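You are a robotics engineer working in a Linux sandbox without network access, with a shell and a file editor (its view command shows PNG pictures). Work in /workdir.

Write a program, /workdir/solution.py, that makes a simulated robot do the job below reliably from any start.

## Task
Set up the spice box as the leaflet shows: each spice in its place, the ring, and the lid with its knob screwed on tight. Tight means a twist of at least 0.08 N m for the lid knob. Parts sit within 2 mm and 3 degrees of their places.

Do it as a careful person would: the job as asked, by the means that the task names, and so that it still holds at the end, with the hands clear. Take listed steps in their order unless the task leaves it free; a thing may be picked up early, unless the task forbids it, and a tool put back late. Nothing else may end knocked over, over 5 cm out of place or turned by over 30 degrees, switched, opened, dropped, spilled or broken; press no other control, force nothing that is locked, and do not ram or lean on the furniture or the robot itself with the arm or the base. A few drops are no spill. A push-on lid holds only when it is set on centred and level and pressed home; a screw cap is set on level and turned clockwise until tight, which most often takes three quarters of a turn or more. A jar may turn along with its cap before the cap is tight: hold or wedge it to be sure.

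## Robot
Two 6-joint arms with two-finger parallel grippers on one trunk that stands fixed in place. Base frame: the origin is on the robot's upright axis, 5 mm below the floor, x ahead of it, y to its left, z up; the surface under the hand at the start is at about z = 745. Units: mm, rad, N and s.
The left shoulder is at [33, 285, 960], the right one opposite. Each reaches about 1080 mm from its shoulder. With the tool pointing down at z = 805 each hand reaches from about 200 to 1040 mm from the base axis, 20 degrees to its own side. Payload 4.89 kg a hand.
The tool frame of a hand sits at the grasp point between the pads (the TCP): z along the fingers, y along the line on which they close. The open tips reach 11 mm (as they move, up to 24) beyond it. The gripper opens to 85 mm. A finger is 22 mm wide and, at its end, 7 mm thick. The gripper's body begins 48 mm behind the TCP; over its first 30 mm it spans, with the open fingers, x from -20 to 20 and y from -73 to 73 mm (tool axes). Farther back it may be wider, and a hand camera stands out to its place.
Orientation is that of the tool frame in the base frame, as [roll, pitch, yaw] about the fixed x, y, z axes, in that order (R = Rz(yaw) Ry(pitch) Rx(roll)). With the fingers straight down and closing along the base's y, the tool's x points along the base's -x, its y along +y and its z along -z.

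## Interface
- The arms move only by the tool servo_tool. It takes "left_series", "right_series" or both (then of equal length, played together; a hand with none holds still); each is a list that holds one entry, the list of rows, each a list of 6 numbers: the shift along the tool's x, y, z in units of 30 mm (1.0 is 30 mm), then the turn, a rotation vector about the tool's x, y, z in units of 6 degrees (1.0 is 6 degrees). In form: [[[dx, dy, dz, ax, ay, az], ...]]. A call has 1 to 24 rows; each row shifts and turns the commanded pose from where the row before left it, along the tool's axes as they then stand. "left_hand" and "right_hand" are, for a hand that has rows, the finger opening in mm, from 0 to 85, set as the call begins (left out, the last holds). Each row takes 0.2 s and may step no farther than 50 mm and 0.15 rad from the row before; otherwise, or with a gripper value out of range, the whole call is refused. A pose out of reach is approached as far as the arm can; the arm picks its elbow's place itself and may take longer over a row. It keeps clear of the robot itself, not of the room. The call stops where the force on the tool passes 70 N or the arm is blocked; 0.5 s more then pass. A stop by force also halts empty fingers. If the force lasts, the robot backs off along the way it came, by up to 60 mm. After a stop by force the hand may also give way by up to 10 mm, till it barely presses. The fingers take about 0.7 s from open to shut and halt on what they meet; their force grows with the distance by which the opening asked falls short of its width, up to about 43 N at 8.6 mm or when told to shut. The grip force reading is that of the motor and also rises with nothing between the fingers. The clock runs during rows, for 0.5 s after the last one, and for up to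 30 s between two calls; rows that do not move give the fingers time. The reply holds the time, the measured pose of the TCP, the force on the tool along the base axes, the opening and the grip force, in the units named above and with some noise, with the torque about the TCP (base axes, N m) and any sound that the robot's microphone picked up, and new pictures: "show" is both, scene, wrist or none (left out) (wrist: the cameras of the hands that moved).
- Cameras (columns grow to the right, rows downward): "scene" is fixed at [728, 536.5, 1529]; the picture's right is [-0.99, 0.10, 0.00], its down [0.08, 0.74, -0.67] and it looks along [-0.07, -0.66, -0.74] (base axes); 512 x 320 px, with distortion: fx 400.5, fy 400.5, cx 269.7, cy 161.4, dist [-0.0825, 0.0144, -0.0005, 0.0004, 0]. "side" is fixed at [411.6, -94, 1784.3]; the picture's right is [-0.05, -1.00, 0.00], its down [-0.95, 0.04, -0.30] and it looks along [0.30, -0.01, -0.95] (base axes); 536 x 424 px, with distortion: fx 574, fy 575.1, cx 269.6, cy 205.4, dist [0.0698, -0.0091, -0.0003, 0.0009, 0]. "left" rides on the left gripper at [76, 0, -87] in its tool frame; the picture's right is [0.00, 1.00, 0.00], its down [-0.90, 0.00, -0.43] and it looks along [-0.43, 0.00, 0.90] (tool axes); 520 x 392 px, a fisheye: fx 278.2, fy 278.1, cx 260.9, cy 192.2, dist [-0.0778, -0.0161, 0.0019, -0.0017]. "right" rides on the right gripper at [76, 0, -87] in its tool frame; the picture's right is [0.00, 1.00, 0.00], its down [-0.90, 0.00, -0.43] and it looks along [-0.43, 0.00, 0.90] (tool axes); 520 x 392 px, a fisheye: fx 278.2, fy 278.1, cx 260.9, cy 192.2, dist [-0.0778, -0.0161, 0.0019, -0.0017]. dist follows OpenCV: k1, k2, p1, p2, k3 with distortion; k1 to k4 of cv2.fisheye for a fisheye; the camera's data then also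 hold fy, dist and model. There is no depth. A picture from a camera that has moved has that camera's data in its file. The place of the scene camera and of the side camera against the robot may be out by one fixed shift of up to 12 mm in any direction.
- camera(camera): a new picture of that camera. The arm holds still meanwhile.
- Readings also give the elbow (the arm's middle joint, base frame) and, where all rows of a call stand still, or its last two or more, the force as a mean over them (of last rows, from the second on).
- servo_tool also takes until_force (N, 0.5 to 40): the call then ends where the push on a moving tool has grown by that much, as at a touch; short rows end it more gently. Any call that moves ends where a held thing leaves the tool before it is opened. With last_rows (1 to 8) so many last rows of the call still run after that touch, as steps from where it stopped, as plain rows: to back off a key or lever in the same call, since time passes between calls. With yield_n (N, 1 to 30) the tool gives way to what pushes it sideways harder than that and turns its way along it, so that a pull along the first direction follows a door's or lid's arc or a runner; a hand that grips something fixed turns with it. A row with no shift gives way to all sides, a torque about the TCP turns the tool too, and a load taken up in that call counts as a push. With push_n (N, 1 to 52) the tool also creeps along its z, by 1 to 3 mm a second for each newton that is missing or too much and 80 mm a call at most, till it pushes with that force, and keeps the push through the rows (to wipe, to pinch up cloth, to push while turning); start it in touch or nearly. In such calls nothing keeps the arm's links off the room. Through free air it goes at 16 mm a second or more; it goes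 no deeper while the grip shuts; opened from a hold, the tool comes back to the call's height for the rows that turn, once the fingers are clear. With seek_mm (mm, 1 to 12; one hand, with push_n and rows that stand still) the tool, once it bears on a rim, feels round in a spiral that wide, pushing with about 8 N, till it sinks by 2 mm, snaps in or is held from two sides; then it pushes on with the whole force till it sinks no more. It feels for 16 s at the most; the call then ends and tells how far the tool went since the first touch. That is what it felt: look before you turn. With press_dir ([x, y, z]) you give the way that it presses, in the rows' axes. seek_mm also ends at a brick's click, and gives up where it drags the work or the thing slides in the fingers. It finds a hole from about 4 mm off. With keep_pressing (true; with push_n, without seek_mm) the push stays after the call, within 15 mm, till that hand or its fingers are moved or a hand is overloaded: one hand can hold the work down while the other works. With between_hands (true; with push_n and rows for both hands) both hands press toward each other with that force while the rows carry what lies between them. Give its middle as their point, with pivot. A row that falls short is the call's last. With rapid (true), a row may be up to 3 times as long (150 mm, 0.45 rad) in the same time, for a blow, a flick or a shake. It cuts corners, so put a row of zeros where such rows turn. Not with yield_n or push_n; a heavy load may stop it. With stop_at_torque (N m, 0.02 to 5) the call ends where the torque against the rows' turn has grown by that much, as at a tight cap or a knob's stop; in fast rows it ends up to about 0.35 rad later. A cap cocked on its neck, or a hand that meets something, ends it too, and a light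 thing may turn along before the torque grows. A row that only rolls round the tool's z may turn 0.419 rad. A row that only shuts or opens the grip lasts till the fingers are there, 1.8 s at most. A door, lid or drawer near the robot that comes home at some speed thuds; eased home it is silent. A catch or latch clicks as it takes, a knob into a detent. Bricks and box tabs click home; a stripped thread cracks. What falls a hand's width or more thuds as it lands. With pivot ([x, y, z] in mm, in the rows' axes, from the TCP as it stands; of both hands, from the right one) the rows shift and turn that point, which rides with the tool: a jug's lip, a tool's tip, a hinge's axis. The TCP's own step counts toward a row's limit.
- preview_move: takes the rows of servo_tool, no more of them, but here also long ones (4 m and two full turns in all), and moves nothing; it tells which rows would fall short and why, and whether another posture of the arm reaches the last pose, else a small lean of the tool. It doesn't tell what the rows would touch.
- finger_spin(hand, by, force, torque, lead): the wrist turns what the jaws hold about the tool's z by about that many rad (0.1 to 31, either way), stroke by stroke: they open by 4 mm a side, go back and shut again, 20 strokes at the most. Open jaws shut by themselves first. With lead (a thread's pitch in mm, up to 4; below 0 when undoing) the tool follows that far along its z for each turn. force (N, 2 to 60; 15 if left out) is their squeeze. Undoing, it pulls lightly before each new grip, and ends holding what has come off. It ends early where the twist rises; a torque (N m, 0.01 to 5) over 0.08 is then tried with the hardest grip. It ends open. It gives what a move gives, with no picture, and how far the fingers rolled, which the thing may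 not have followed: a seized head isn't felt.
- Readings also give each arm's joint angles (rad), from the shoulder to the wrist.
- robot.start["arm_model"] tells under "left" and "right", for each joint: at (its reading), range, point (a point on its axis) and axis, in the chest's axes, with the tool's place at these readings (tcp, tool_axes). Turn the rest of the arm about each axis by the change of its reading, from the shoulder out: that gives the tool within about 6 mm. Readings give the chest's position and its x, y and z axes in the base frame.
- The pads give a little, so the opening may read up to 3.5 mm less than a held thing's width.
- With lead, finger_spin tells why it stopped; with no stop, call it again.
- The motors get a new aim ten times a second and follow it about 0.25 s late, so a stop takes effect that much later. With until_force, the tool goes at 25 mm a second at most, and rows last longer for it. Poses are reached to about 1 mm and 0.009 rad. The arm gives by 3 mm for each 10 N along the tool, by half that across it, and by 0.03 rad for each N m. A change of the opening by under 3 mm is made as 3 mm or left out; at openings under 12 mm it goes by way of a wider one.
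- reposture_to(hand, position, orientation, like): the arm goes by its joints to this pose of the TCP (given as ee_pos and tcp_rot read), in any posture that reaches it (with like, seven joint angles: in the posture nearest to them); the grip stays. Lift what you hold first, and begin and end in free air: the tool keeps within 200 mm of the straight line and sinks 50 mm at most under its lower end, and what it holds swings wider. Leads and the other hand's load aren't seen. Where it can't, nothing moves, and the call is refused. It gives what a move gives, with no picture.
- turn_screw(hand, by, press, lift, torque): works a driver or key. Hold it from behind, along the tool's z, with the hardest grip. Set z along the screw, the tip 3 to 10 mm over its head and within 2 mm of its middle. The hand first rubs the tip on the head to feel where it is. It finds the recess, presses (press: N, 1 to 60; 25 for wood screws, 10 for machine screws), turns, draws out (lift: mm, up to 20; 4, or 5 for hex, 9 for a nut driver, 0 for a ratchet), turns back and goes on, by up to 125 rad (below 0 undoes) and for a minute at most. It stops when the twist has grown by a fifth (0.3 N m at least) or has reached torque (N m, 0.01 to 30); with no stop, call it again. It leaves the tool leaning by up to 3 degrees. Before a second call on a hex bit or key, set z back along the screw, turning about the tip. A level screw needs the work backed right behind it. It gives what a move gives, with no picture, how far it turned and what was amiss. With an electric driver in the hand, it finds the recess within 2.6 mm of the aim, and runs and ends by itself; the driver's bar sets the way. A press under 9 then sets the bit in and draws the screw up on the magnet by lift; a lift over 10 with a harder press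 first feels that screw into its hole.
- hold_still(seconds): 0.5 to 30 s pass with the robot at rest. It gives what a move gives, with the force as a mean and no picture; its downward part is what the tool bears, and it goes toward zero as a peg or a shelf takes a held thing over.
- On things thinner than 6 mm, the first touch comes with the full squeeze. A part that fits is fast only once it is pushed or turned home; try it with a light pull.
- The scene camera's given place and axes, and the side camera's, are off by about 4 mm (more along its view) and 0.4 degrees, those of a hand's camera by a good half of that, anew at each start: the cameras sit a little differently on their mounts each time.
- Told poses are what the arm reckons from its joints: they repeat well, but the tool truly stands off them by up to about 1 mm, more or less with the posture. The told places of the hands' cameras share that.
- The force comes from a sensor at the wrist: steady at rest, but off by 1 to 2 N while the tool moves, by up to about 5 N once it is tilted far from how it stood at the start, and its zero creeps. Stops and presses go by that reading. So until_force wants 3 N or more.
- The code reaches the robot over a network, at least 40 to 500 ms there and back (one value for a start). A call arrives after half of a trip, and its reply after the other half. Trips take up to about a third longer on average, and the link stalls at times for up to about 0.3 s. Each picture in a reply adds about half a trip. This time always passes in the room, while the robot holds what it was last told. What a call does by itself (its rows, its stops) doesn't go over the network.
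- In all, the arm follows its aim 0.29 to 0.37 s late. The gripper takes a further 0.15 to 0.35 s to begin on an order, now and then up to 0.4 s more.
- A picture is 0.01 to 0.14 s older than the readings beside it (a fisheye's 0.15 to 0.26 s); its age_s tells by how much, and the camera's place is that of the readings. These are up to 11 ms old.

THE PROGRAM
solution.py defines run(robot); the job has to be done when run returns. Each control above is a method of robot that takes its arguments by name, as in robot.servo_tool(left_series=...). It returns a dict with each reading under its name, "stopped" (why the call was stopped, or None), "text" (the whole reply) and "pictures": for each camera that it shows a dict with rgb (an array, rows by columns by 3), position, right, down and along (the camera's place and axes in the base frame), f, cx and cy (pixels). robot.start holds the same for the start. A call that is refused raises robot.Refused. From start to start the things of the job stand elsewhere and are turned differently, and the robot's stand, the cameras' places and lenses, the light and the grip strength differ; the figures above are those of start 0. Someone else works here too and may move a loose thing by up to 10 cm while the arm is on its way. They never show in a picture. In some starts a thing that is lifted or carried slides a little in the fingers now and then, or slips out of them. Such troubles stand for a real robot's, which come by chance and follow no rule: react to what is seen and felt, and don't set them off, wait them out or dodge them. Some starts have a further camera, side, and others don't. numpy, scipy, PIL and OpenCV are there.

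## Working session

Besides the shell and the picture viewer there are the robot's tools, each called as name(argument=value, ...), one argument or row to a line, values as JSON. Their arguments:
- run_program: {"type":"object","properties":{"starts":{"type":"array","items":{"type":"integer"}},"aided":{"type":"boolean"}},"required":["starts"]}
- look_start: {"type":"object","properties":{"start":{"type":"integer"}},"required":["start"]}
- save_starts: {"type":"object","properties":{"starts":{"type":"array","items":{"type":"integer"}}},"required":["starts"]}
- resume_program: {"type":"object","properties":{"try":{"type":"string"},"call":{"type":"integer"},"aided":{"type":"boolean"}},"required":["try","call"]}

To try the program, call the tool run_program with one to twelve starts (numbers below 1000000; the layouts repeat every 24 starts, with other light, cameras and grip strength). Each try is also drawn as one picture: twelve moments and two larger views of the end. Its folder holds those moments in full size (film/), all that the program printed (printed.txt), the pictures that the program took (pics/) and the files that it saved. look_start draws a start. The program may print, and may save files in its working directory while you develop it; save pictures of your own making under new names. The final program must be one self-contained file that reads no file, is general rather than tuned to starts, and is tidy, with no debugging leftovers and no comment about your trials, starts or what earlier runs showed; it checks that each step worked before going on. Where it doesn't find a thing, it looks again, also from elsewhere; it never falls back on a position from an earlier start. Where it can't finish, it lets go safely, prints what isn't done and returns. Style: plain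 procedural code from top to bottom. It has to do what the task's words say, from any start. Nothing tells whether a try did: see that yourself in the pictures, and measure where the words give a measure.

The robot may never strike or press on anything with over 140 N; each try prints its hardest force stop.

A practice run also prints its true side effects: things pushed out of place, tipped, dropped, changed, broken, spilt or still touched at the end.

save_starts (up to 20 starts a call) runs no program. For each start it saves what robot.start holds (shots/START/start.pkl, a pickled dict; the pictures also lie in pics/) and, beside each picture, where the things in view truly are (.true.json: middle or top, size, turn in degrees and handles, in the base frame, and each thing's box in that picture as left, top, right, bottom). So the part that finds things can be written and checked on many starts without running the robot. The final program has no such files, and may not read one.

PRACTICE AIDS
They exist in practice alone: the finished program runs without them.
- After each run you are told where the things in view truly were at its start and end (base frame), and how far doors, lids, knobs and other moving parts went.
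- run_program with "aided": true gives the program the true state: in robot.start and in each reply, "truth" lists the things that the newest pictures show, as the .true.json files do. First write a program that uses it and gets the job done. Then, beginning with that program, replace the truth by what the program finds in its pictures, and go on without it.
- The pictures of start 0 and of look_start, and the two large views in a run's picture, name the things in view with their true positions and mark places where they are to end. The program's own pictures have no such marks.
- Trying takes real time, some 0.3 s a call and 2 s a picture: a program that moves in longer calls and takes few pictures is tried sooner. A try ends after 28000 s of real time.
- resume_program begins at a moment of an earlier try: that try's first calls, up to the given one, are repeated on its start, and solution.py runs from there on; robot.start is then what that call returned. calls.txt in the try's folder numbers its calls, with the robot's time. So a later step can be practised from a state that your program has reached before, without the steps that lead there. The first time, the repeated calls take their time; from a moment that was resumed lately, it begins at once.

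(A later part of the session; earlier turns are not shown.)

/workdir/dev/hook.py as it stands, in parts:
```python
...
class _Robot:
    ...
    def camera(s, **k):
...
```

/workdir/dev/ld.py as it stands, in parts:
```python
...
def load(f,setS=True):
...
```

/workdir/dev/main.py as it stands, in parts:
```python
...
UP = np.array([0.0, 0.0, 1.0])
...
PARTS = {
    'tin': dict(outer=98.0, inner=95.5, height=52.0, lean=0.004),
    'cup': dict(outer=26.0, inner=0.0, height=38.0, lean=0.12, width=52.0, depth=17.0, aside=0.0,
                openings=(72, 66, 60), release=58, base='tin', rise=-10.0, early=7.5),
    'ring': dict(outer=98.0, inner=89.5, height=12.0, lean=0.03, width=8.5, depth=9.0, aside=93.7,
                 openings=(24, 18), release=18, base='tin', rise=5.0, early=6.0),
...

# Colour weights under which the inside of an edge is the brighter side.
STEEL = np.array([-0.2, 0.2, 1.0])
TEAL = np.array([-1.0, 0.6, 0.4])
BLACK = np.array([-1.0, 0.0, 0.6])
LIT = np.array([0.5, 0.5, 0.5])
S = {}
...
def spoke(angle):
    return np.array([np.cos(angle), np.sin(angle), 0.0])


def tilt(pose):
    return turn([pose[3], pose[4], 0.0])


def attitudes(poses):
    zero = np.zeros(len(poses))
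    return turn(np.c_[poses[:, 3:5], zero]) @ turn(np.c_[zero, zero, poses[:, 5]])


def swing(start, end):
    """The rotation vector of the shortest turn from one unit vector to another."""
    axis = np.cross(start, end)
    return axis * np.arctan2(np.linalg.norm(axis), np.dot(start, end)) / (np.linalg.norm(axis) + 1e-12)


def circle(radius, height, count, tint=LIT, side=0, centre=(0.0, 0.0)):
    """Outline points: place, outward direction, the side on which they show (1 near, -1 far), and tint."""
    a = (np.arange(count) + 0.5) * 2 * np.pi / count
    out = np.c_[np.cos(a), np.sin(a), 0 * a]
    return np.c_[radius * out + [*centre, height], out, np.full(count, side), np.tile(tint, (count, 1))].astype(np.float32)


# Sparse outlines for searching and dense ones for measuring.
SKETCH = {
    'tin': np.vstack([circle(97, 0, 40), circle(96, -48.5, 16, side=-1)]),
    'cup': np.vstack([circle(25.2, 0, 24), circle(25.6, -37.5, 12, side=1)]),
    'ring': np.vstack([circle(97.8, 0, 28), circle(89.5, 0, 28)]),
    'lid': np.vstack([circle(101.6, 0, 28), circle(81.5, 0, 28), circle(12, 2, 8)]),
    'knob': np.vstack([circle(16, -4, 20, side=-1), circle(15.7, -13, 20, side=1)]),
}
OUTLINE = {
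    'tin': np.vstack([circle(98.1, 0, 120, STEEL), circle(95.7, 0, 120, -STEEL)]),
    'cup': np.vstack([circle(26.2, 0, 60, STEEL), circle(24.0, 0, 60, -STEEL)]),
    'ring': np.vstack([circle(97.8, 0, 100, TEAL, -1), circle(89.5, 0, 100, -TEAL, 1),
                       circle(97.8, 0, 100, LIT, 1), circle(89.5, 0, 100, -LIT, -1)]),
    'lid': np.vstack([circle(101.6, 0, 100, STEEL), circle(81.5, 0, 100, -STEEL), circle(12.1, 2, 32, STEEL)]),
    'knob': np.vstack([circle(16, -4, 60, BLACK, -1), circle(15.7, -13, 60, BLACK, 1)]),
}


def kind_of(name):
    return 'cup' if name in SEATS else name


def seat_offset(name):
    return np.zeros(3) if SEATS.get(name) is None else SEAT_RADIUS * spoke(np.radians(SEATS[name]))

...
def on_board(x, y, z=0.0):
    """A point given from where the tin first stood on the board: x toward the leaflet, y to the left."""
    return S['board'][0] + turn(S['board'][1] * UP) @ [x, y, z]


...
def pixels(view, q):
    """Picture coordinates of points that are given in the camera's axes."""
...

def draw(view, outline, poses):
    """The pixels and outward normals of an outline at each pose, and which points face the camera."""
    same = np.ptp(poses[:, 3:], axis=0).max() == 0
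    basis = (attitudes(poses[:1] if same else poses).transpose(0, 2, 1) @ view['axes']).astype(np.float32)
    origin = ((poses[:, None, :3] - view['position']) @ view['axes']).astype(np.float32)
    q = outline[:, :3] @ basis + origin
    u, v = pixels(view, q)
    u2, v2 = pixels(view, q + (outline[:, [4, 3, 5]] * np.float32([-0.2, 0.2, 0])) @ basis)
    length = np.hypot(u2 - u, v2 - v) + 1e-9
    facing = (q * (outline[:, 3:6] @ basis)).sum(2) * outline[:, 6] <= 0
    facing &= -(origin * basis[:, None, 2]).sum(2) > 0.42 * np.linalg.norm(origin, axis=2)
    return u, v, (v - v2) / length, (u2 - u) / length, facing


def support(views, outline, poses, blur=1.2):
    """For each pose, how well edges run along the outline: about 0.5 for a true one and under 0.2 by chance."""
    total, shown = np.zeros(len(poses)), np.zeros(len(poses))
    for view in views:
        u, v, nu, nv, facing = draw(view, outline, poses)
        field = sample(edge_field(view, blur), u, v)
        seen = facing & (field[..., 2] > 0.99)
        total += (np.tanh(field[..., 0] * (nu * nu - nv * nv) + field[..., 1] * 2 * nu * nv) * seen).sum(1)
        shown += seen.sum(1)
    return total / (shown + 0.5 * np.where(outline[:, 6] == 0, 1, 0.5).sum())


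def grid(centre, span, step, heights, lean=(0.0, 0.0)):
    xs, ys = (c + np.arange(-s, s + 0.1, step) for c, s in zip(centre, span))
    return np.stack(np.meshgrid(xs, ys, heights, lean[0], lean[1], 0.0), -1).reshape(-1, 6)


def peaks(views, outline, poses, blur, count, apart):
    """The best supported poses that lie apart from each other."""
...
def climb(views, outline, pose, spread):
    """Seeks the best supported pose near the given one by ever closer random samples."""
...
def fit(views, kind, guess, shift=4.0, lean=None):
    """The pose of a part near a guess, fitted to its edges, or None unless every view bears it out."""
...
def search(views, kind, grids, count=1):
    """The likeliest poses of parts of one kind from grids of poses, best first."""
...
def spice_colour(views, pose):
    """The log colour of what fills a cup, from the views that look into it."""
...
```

View /workdir/dev/a.png

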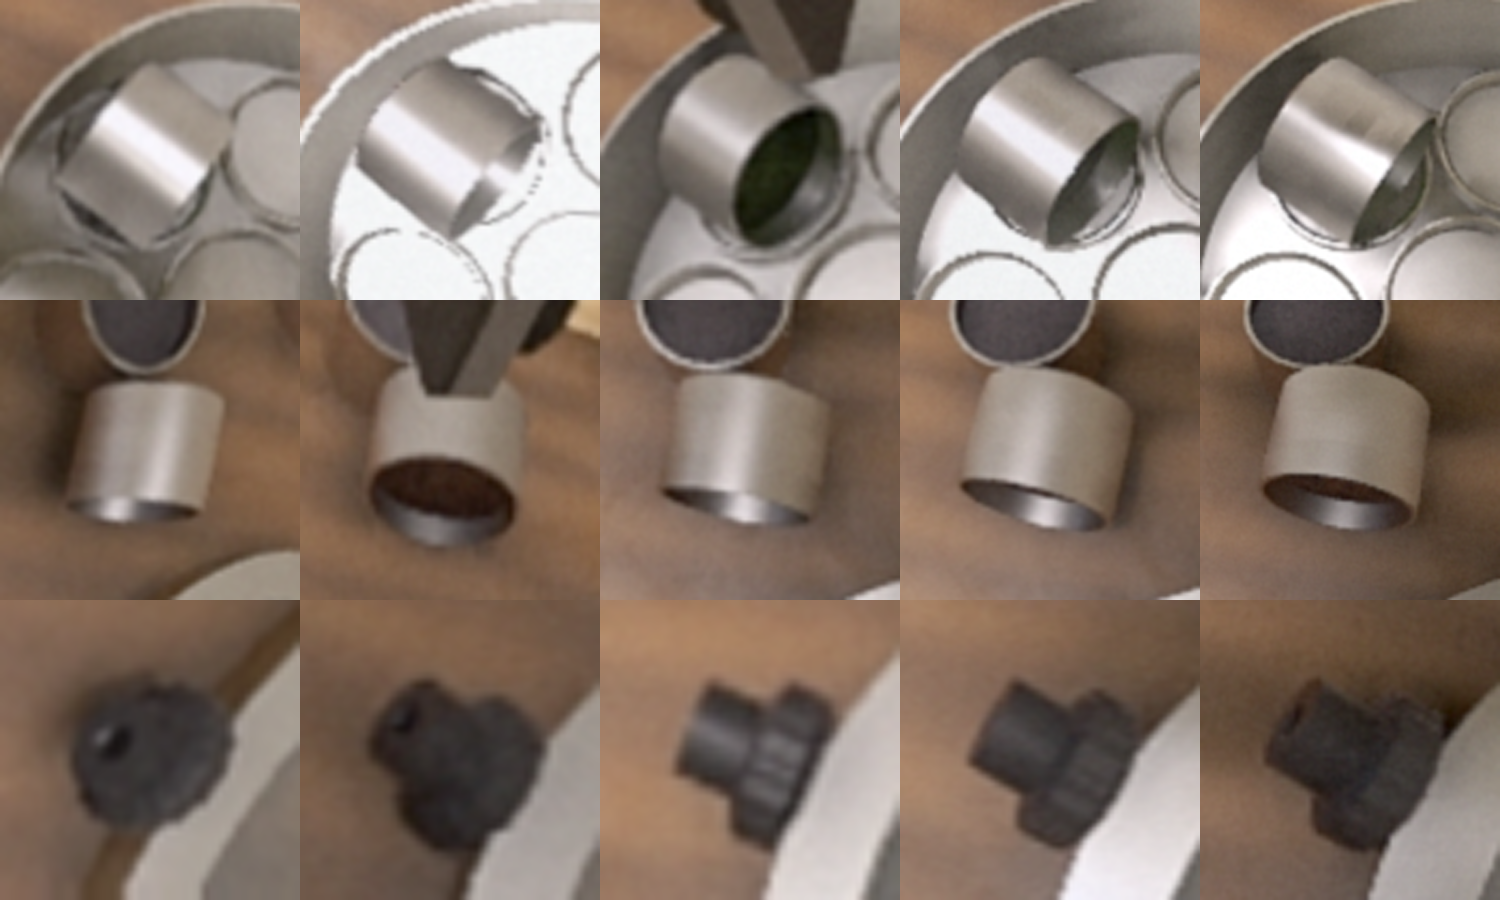

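```bash
cd /workdir; cp dev/main.py dev/main_v2.py; cat > dev/ed.py <<'E'
import re
s=open('/workdir/dev/main.py').read()
def rep(a,b):
    global s
    assert s.count(a)==1,(s.count(a),a)
    s=s.replace(a,b)
def fun(name,text):
    global s
    m=re.search(r'^def %s\(.*?(?=\n\n\n|\Z)'%name,s,re.S|re.M)
    assert m,name
    s=s[:m.start()]+text.strip('\n')+('\n' if m.end()==len(s) else '')+s[m.end():]
def save(): open('/workdir/dev/main.py','w').write(s)
E
cat > /tmp/e1.py <<'E'
import sys; sys.path.insert(0,'/workdir/dev')
from ed import *
rep('''the side on which they show (1 near, -1 far), and tint."""''','''where they show (ALL, NEAR, FAR or FLANK), and tint."""''')
rep("side=0, centre","side=ALL, centre")
rep('''# Colour weights under''','''# Where a point of an outline shows: all round, on the near or the far side, or where a wall is seen edge-on.
ALL, NEAR, FAR, FLANK = 0, 1, -1, 2

# Colour weights under''')
import ed
a=ed.s.index("SKETCH = {"); b=ed.s.index("def kind_of")
ed.s=ed.s[:a]+'''SKETCH = {
    'tin': np.vstack([circle(97, 0, 40), circle(96, -48.5, 16, side=FAR)]),
    'cup': np.vstack([circle(25.2, 0, 24), circle(25.6, -37.5, 12, side=NEAR)]),
    'ring': np.vstack([circle(97.8, 0, 28), circle(89.5, 0, 28)]),
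    'lid': np.vstack([circle(101.6, 0, 28), circle(81.5, 0, 28), circle(12, 2, 8)]),
    'knob': np.vstack([circle(16, -4, 20, side=FAR), circle(15.7, -13, 20, side=NEAR)]),
}
TOPPLED = {
    'cup': np.vstack([circle(26, z, 20, side=NEAR) for z in (0, -38)] + [circle(26, z, 16, side=FLANK) for z in (-6, -15, -23, -32)]),
    'knob': np.vstack([circle(r, z, 14, side=NEAR) for r, z in ((16, -4), (16, -13), (9, -27))]
                      + [circle(r, z, 16, side=FLANK) for r, z in ((16, -8), (9, -19), (9, -24))]),
}
OUTLINE = {
    'tin': np.vstack([circle(98.1, 0, 120, STEEL), circle(95.7, 0, 120, -STEEL)]),
    'cup': np.vstack([circle(26.2, 0, 60, STEEL), circle(24.0, 0, 60, -STEEL)]),
    'ring': np.vstack([circle(97.8, 0, 100, TEAL, FAR), circle(89.5, 0, 100, -TEAL, NEAR),
                       circle(97.8, 0, 100, LIT, NEAR), circle(89.5, 0, 100, -LIT, FAR)]),
    'lid': np.vstack([circle(101.6, 0, 100, STEEL), circle(81.5, 0, 100, -STEEL), circle(12.1, 2, 32, STEEL)]),
    'knob': np.vstack([circle(16, -4, 60, BLACK, FAR), circle(15.7, -13, 60, BLACK, NEAR)]),
}


'''+ed.s[b:]
fun('draw','''
def draw(view, outline, poses):
    """The pixels and outward normals of an outline at each pose, and which points face the camera."""
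    same = np.ptp(poses[:, 3:], axis=0).max() == 0
    basis = (attitudes(poses[:1] if same else poses).transpose(0, 2, 1) @ view['axes']).astype(np.float32)
    origin = ((poses[:, None, :3] - view['position']) @ view['axes']).astype(np.float32)
    flank = outline[:, 6] == FLANK
    along = np.where(flank[:, None], np.float32(UP), outline[:, [4, 3, 5]] * np.float32([-1, 1, 0]))
    q = outline[:, :3] @ basis + origin
    u, v = pixels(view, q)
    u2, v2 = pixels(view, q + 0.2 * along @ basis)
    length = np.hypot(u2 - u, v2 - v) + 1e-9
    distance = np.linalg.norm(origin, axis=2)
    steep = -(origin * basis[:, None, 2]).sum(2) / distance
    away = (q * (outline[:, 3:6] @ basis)).sum(2) / distance
    facing = np.where(flank, away ** 2 < 0.038 * (1 - steep ** 2), away * outline[:, 6] <= 0)
    return u, v, (v - v2) / length, (u2 - u) / length, facing & (flank.any() | (steep > 0.42))
''')
rep("return total / (shown + 0.5 * np.where(outline[:, 6] == 0, 1, 0.5).sum())",
    "return total / (shown + np.select([outline[:, 6] == ALL, outline[:, 6] == FLANK], [0.5, 0.06], 0.25).sum())")
save()
E
python /tmp/e1.py; cat > /tmp/t4.py <<'E'
import sys,time; sys.path.insert(0,'/workdir/dev')
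from ld import *
from multiprocessing import Pool
def job(a):
    r,k0=a
    views=[load('runs/013_start%d/v%03d.pkl'%(r,k)) for k in range(k0,k0+7)]
    mid,level=on_board(50,0),S['board'][0][2]
    o=['--- %d %d'%a]
    def rel(p): return '%s tilt %.0f az %.0f'%((p[:3]-[0,0,level]).round(0),np.degrees(np.hypot(*p[3:5])),np.degrees(np.arctan2(-p[3],p[4])))
    cups=search(views,'cup',[grid(mid,(300,520),5,[level+h],l) for h,l in [(40,(0,0)),(29,(0,0)),(79,(0,0))]+[(33,0.33*spoke(k*np.pi/2)) for k in range(4)]],9)
    sc=support(views,SKETCH['cup'],np.array(cups)); o.append('up %s'%sc)
    sure=[c for c,s in zip(cups,sc) if s>0.47]
    for kind,shapes,step in (('cup',[(h,np.pi/2*spoke(k*np.pi/10)) for h in (28,) for k in range(10)],6),('knob',[(19,1.1*spoke(k*np.pi/5)) for k in range(10)],5)):
        t=time.time(); T=TOPPLED[kind]
        ps=[]
        for h,l in shapes:
            g=grid(mid,(300,520),step,[level+h],l); c=g[:,:3]-PARTS[kind]['height']/2*tilt(g[0])[:,2]
            for s in sure: m=np.hypot(*(c[:,:2]-s[:2]).T)>35; g=g[m]; c=c[m]
            ps+=peaks(views,T,g,2.5,6,25)
        ps=peaks(views,T,np.array(ps),2.5,14,6)
        ps=[climb(views,T,p,[4,4,5,.2,.2,0]) for p in ps]
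        ps=peaks(views,T,np.array(ps),1.2,4,40)
        for p in ps: o.append('  %s %.2f %s'%(kind,support(views,T,p[None])[0],rel(p)))
        o.append('  t %.0f'%(time.time()-t))
    k=search(views,'knob',[grid(mid,(300,520),4,[level+25])],2); o.append('  upright knob %s %s'%(support(views,SKETCH['knob'],np.array(k)),rel(k[0])))
    return '\n'.join(o)
for o in Pool(2).map(job,[(34,24),(51,24),(54,24),(54,9)]): print(o)
E
OMP_NUM_THREADS=1 python /tmp/t4.py
```

```text
--- 34 24
up [0.62 0.62 0.59 0.56 0.47 0.45 0.42 0.4  0.39]
  cup 0.61 [ 816. -256.   25.] tilt 89 az -43
  cup 0.44 [ 932. -206.   32.] tilt 104 az -48
  cup 0.38 [727. -15.  24.] tilt 117 az 60
  cup 0.33 [936.  -9.  36.] tilt 96 az -33
  t 11
  knob 0.47 [696. 338.  18.] tilt 50 az -97
  knob 0.44 [451. -78.  21.] tilt 50 az -95
  knob 0.41 [874. 361.  20.] tilt 60 az -152
  knob 0.39 [ 678. -343.   28.] tilt 43 az 90
  t 12
  upright knob [0.43 0.38] [ 777. -198.   18.] tilt 0 az -0
--- 51 24
up [0.68 0.66 0.59 0.57 0.45 0.43 0.38 0.38 0.35]
  cup 0.52 [706. -73.  27.] tilt 92 az 68
  cup 0.52 [ 823. -320.   24.] tilt 92 az -69
  cup 0.42 [ 924. -310.   18.] tilt 106 az -46
  cup 0.36 [929. -94.  37.] tilt 90 az -55
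  t 11
  knob 0.46 [730. 284.  15.] tilt 47 az -90
  knob 0.42 [ 430. -114.   23.] tilt 50 az -97
  knob 0.41 [906. 283.  19.] tilt 60 az -156
  knob 0.39 [ 808. -490.   17.] tilt 54 az 125
  t 12
  upright knob [0.44 0.39] [ 756. -302.   21.] tilt 0 az -0
--- 54 24
up [0.71 0.68 0.66 0.62 0.61 0.48 0.39 0.37 0.34]
  cup 0.56 [ 776. -371.   25.] tilt 92 az -7
  cup 0.51 [707. -69.  29.] tilt 91 az 69
  cup 0.42 [ 903. -281.   29.] tilt 104 az -56
  cup 0.34 [930. -87.  35.] tilt 92 az -51
  t 10
  knob 0.48 [729. 289.  13.] tilt 46 az -87
  knob 0.44 [604. 204.   7.] tilt 56 az -68
  knob 0.42 [902. 289.  19.] tilt 60 az -156
  knob 0.38 [745. 345.  26.] tilt 48 az -71
  t 12
  upright knob [0.51 0.39] [ 668. -343.   27.] tilt 0 az -0
--- 54 9
up [0.71 0.69 0.69 0.67 0.66 0.66 0.63 0.48 0.39]
  cup 0.42 [ 902. -282.   28.] tilt 104 az -58
  cup 0.35 [961. -24.  29.] tilt 99 az 36
  cup 0.34 [930. -87.  34.] tilt 94 az -50
  t 10
  knob 0.50 [729. 289.  13.] tilt 46 az -87
  knob 0.47 [ 791. -200.   22.] tilt 34 az 159
  knob 0.42 [903. 290.  19.] tilt 60 az -156
  knob 0.38 [744. 345.  27.] tilt 48 az -75
  t 12
  upright knob [0.63 0.39] [ 795. -202.   26.] tilt 0 az -0
```

```bash
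cd /workdir; cat > /tmp/t5.py <<'E'
import sys,time,re,glob; sys.path.insert(0,'/workdir/dev')
from ld import *
from multiprocessing import Pool
def rel(p): return '%s tilt %.0f az %.0f'%((p[:3]-[0,0,S['board'][0][2]]).round(0),np.degrees(np.hypot(*p[3:5])),np.degrees(np.arctan2(-p[3],p[4])))
def tumbled(views,kind,centres,tilts,n=12):
    T=TOPPLED[kind]; ps=[]
    for t in tilts:
        for k in range(n if 0<t<3 else 1):
            g=centres.copy(); g[:,3:5]=t*spoke(k*2*np.pi/n)[:2]; g[:,:3]+=PARTS[kind]['height']/2*tilt(g[0])[:,2]
            ps+=peaks(views,T,g,2.5,3,25)
    ps=np.array(ps); ps=ps[np.argsort(-support(views,T,ps,2.5))[:16]]
    ps=np.array([climb(views,T,p,[4,4,5,.2,.2,0]) for p in ps]); sc=support(views,T,ps)
    return ps[np.argsort(-sc)],np.sort(sc)[::-1]
def job(a):
    fs,kind,c=a
    views=[load(f) for f in fs]; t=time.time()
    if c is None: c=S['things']['knob'][:3]-13*UP
    c=np.array(c,float)
    ps,sc=tumbled(views,kind,grid(c+[5,-4,0],(30,30),4,c[2]+np.array([-7,1,9])),(0.8,1.2,1.6,2.1,3.14) if kind=='knob' else (0.8,1.2,1.57),14)
    up=fit(views,kind,np.r_[c+PARTS[kind]['height']/2*UP,0,0,0])
    return '%s %s %s %.2f | up %s t%.0f'%(fs[0][5:],kind,rel(ps[0]),sc[0],None if up is None else (support(views,SKETCH[kind],up[None]).round(2),support(views,TOPPLED[kind],up[None]).round(2)),time.time()-t)
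F=lambda r,ks:['runs/%s/v%03d.pkl'%(r,k) for k in ks]
J=[(F('013_start54',(38,39)),'cup',[700,-87,778]),(F('013_start54',(40,41)),'cup',[759,-369,774]),(F('013_start54',(42,43)),'knob',[670,-343,767]),
(F('013_start54',(38,39)),'cup',[660,-160,778]),(F('013_start54',(40,41)),'cup',[690,-400,778]),(F('013_start54',(40,41)),'cup',[810,-355,767]),(F('013_start54',(42,43)),'knob',[690,-400,767]),
(F('013_start34',range(24,31)),'cup',[712,-35,778]),(F('013_start34',range(24,31)),'knob',[777,-198,765]),(F('013_start51',range(24,31)),'knob',[756,-302,762])]
for r in sorted(glob.glob('runs/012_*')):
    L=open(r+'/log.txt').read().split('put_in_place KNOB')[1]
    ks=[int(x) for x in re.findall(r'pic (\d+)',L)]
    J.append((F(r[5:],ks[:2]),'knob',None))
    if '52' not in r: J.append((F(r[5:],ks[3:5]),'knob',None))
for o in Pool(2).map(job,J): print(o)
E
OMP_NUM_THREADS=1 python /tmp/t5.py
```

```text
013_start54/v038.pkl cup [ 694. -104.   26.] tilt 89 az -111 0.57 | up None t1
013_start54/v040.pkl cup [ 779. -370.   23.] tilt 90 az -8 0.61 | up (array([0.32]), array([0.22])) t1
013_start54/v042.pkl knob [ 670. -344.   32.] tilt 21 az 1 0.36 | up (array([0.35]), array([0.26])) t1
013_start54/v038.pkl cup [ 656. -138.   39.] tilt 12 az -178 0.50 | up None t1
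013_start54/v040.pkl cup [ 678. -401.   36.] tilt 23 az -68 0.35 | up None t1
013_start54/v040.pkl cup [ 808. -355.   27.] tilt 40 az -162 0.62 | up (array([0.48]), array([0.23])) t1
013_start54/v042.pkl knob [ 721. -425.   34.] tilt 67 az 10 0.35 | up None t1
013_start34/v024.pkl cup [710. -48.  44.] tilt 52 az -109 0.49 | up None t4
013_start34/v024.pkl knob [ 783. -199.   -1.] tilt 158 az -9 0.38 | up None t4
013_start51/v024.pkl knob [ 756. -302.   16.] tilt 11 az -174 0.47 | up None t4
012_start48/v105.pkl knob [ 871. -195.   29.] tilt 21 az -63 0.44 | up (array([0.62]), array([0.38])) t1
012_start48/v108.pkl knob [ 727. -157.   76.] tilt 136 az 14 0.47 | up (array([0.65]), array([0.33])) t1
012_start49/v084.pkl knob [ 864. -158.   24.] tilt 21 az -92 0.46 | up (array([0.57]), array([0.34])) t1
012_start49/v087.pkl knob [ 706. -114.   87.] tilt 17 az 17 0.48 | up (array([0.67]), array([0.31])) t1
012_start50/v073.pkl knob [ 794. -379.   30.] tilt 22 az -59 0.44 | up (array([0.61]), array([0.36])) t1
012_start50/v076.pkl knob [ 658. -283.   73.] tilt 140 az 12 0.47 | up (array([0.66]), array([0.32])) t1
012_start51/v075.pkl knob [ 810. -205.   25.] tilt 24 az -90 0.45 | up (array([0.56]), array([0.32])) t1
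012_start51/v078.pkl knob [ 661. -143.   90.] tilt 21 az -95 0.44 | up (array([0.63]), array([0.34])) t1
012_start52/v078.pkl knob [ 825. -188.   27.] tilt 22 az -92 0.44 | up (array([0.59]), array([0.37])) t1
012_start53/v087.pkl knob [ 856. -215.   28.] tilt 20 az -70 0.45 | up (array([0.62]), array([0.37])) t1
012_start53/v090.pkl knob [ 695. -187.   78.] tilt 141 az 18 0.47 | up (array([0.67]), array([0.33])) t1
012_start54/v070.pkl knob [ 793. -205.   30.] tilt 26 az -109 0.46 | up (array([0.57]), array([0.35])) t1
012_start54/v073.pkl knob [ 668. -137.   84.] tilt 15 az 18 0.48 | up (array([0.64]), array([0.35])) t1
012_start55/v095.pkl knob [ 797. -207.   32.] tilt 29 az -83 0.44 | up (array([0.57]), array([0.35])) t1
012_start55/v098.pkl knob [ 671. -153.   89.] tilt 20 az -98 0.44 | up (array([0.63]), array([0.27])) t1
```

```bash
cd /workdir; cat > /tmp/e2.py <<'E'
import sys; sys.path.insert(0,'/workdir/dev')
import ed
from ed import *
a=ed.s.index("TOPPLED = {"); b=ed.s.index("OUTLINE = {")
ed.s=ed.s[:a]+'''TOPPLED = {
    'cup': np.vstack([circle(26, 0, 20, side=FAR), circle(26, -38, 20, side=NEAR), circle(26, 0, 8), circle(26, -38, 8)]
                     + [circle(26, z, 16, side=FLANK) for z in (-5, -12, -19, -26, -33)]),
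    'knob': np.vstack([circle(14.5, -2, 20, side=FAR), circle(15.7, -13, 10, side=NEAR), circle(9, -27, 12, side=NEAR)]
                      + [circle(r, z, 16, side=FLANK) for r, z in ((16, -7), (16, -11), (9, -20), (9, -24))]),
}
'''+ed.s[b:]
rep("away * outline[:, 6] <= 0","away * steep * outline[:, 6] <= 0")
save()
E
python /tmp/e2.py; sed -i 's/for r in sorted(glob.glob(.runs.012_\*.)):/for r in sorted(glob.glob("runs\/012_*"))[:2]:/' /tmp/t5.py; OMP_NUM_THREADS=1 python /tmp/t5.py
```

```text
013_start54/v038.pkl cup [ 691. -106.   33.] tilt 83 az -114 0.41 | up None t1
013_start54/v040.pkl cup [ 778. -370.   23.] tilt 91 az -9 0.52 | up (array([0.32]), array([0.27])) t1
013_start54/v042.pkl knob [ 663. -354.   14.] tilt 118 az -113 0.54 | up (array([0.35]), array([0.23])) t1
013_start54/v038.pkl cup [ 661. -134.   29.] tilt 33 az 89 0.36 | up None t1
013_start54/v040.pkl cup [ 684. -411.   42.] tilt 35 az -60 0.28 | up None t1
013_start54/v040.pkl cup [ 812. -354.   24.] tilt 37 az -160 0.45 | up (array([0.48]), array([0.21])) t1
013_start54/v042.pkl knob [ 713. -423.   22.] tilt 116 az -169 0.30 | up None t1
013_start34/v024.pkl cup [710. -48.  45.] tilt 51 az -109 0.45 | up None t5
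013_start34/v024.pkl knob [ 777. -196.    1.] tilt 187 az -89 0.41 | up None t4
013_start51/v024.pkl knob [ 746. -294.   16.] tilt 90 az 139 0.55 | up None t5
012_start48/v105.pkl knob [ 870. -195.   32.] tilt 21 az -63 0.55 | up (array([0.62]), array([0.48])) t1
012_start48/v108.pkl knob [ 721. -162.   93.] tilt 24 az -54 0.55 | up (array([0.65]), array([0.46])) t1
012_start49/v084.pkl knob [ 870. -154.   12.] tilt 136 az 7 0.48 | up (array([0.57]), array([0.41])) t1
012_start49/v087.pkl knob [ 703. -121.   96.] tilt 30 az -77 0.56 | up (array([0.67]), array([0.44])) t1
```

```bash
cd /workdir; cat > /tmp/e2.py <<'E'
import sys; sys.path.insert(0,'/workdir/dev')
import ed
from ed import *
a=ed.s.index("TOPPLED = {"); b=ed.s.index("OUTLINE = {")
ed.s=ed.s[:a]+'''TOPPLED = {
    'cup': np.vstack([circle(26, z, 20, side=NEAR) for z in (0, -38)] + [circle(26, z, 16, side=FLANK) for z in (-6, -15, -23, -32)]),
    'knob': np.vstack([circle(14.5, -2, 16), circle(9, -27, 12)]
                      + [circle(r, z, 16, side=FLANK) for r, z in ((16, -7), (16, -11), (9, -19), (9, -22), (9, -25))]),
}
'''+ed.s[b:]
rep("away * steep * outline[:, 6] <= 0","away * outline[:, 6] <= 0")
save()
E
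python /tmp/e2.py;  OMP_NUM_THREADS=1 python /tmp/t5.py | grep knob
cat > /tmp/t6.py <<'E'
import sys,time,re,glob; sys.path.insert(0,'/workdir/dev')
from ld import *
for r,top,t,az in ((34,[816,-256,25],89,-43),(34,[710,-48,44],52,-109),(51,[706,-73,27],92,68),(51,[823,-320,24],92,-69),(54,[776,-371,25],92,-7),(54,[707,-69,29],91,69)):
    views=[load('runs/013_start%d/v%03d.pkl'%(r,k)) for k in range(24,38)]
    p=np.r_[np.array(top)+S['board'][0][2]*UP,np.radians(t)*spoke(np.radians(az+90))]
    p=climb(views,TOPPLED['cup'],p,[2,2,2,.05,.05,0])
    a=tilt(p)[:,2]; q=np.r_[p[:3]-38*a,swing(UP,-a)]
    for x in (p,q):
        V=[v for v in views if np.linalg.norm(v['position']-x[:3])<430]
        st=[round((v['position']-x[:3])@tilt(x)[:,2]/np.linalg.norm(v['position']-x[:3]),1) for v in V]
        print(r,tilt(x)[:,2],sum(s>.42 for s in st),np.array([support(V,circle(24,-d,24,side=FAR),x[None])[0] for d in (0,4,6,8,10,12,14)]),np.array(spice_colour(V,x)))
    print()
E
python /tmp/t6.py
```

```text
013_start54/v042.pkl knob [ 659. -358.   23.] tilt 98 az -117 0.42 | up (array([0.35]), array([0.13])) t1
013_start54/v042.pkl knob [ 716. -427.   17.] tilt 118 az -167 0.37 | up None t1
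013_start34/v024.pkl knob [ 778. -199.   22.] tilt 9 az -57 0.34 | up None t5
013_start51/v024.pkl knob [ 748. -294.   14.] tilt 90 az 137 0.37 | up None t4
012_start48/v105.pkl knob [ 868. -195.   34.] tilt 20 az -72 0.43 | up (array([0.62]), array([0.34])) t1
012_start48/v108.pkl knob [ 724. -157.   81.] tilt 137 az 19 0.40 | up (array([0.65]), array([0.33])) t1
012_start49/v084.pkl knob [ 863. -158.   29.] tilt 15 az -89 0.43 | up (array([0.57]), array([0.33])) t1
012_start49/v087.pkl knob [ 700. -119.  100.] tilt 20 az -88 0.42 | up (array([0.67]), array([0.29])) t1
34 [ 0.73 -0.69  0.01] 0 [0. 0. 0. 0. 0. 0. 0.] [ 4.77  0.08 -0.07]
34 [-0.73  0.69 -0.01] 3 [0.34 0.21 0.19 0.22 0.21 0.15 0.05] [ 3.54  0.3  -0.3 ]

34 [-0.25 -0.76  0.6 ] 7 [0.6  0.33 0.26 0.26 0.26 0.23 0.21] [ 4.36 -0.22 -0.45]
34 [ 0.25  0.76 -0.6 ] 0 [0. 0. 0. 0. 0. 0. 0.] [ 4.31 -0.01 -0.17]

51 [ 0.37  0.93 -0.04] 2 [-0.08  0.04  0.1   0.14  0.16  0.17  0.16] [ 3.73  0.09 -0.15]
51 [-0.37 -0.93  0.04] 4 [0.49 0.31 0.2  0.22 0.36 0.42 0.34] [ 3.07 -0.17 -0.55]

51 [ 0.35 -0.93 -0.05] 0 [0. 0. 0. 0. 0. 0. 0.] [ 5.02  0.09 -0.09]
51 [-0.35  0.93  0.05] 3 [ 0.31  0.13 -0.03 -0.09 -0.03  0.04  0.05] [ 3.53  0.38 -0.27]

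54 [ 0.99 -0.13 -0.04] 0 [0. 0. 0. 0. 0. 0. 0.] [ 4.77  0.11 -0.09]
54 [-0.99  0.13  0.04] 4 [ 0.44  0.07 -0.04  0.07  0.21  0.19  0.09] [ 3.19  0.46 -0.28]

54 [ 0.35  0.94 -0.01] 2 [-0.08  0.04  0.08  0.12  0.16  0.19  0.2 ] [ 3.5   0.15 -0.18]
54 [-0.35 -0.94  0.01] 3 [0.47 0.21 0.12 0.19 0.32 0.33 0.19] [ 3.09 -0.16 -0.61]
```

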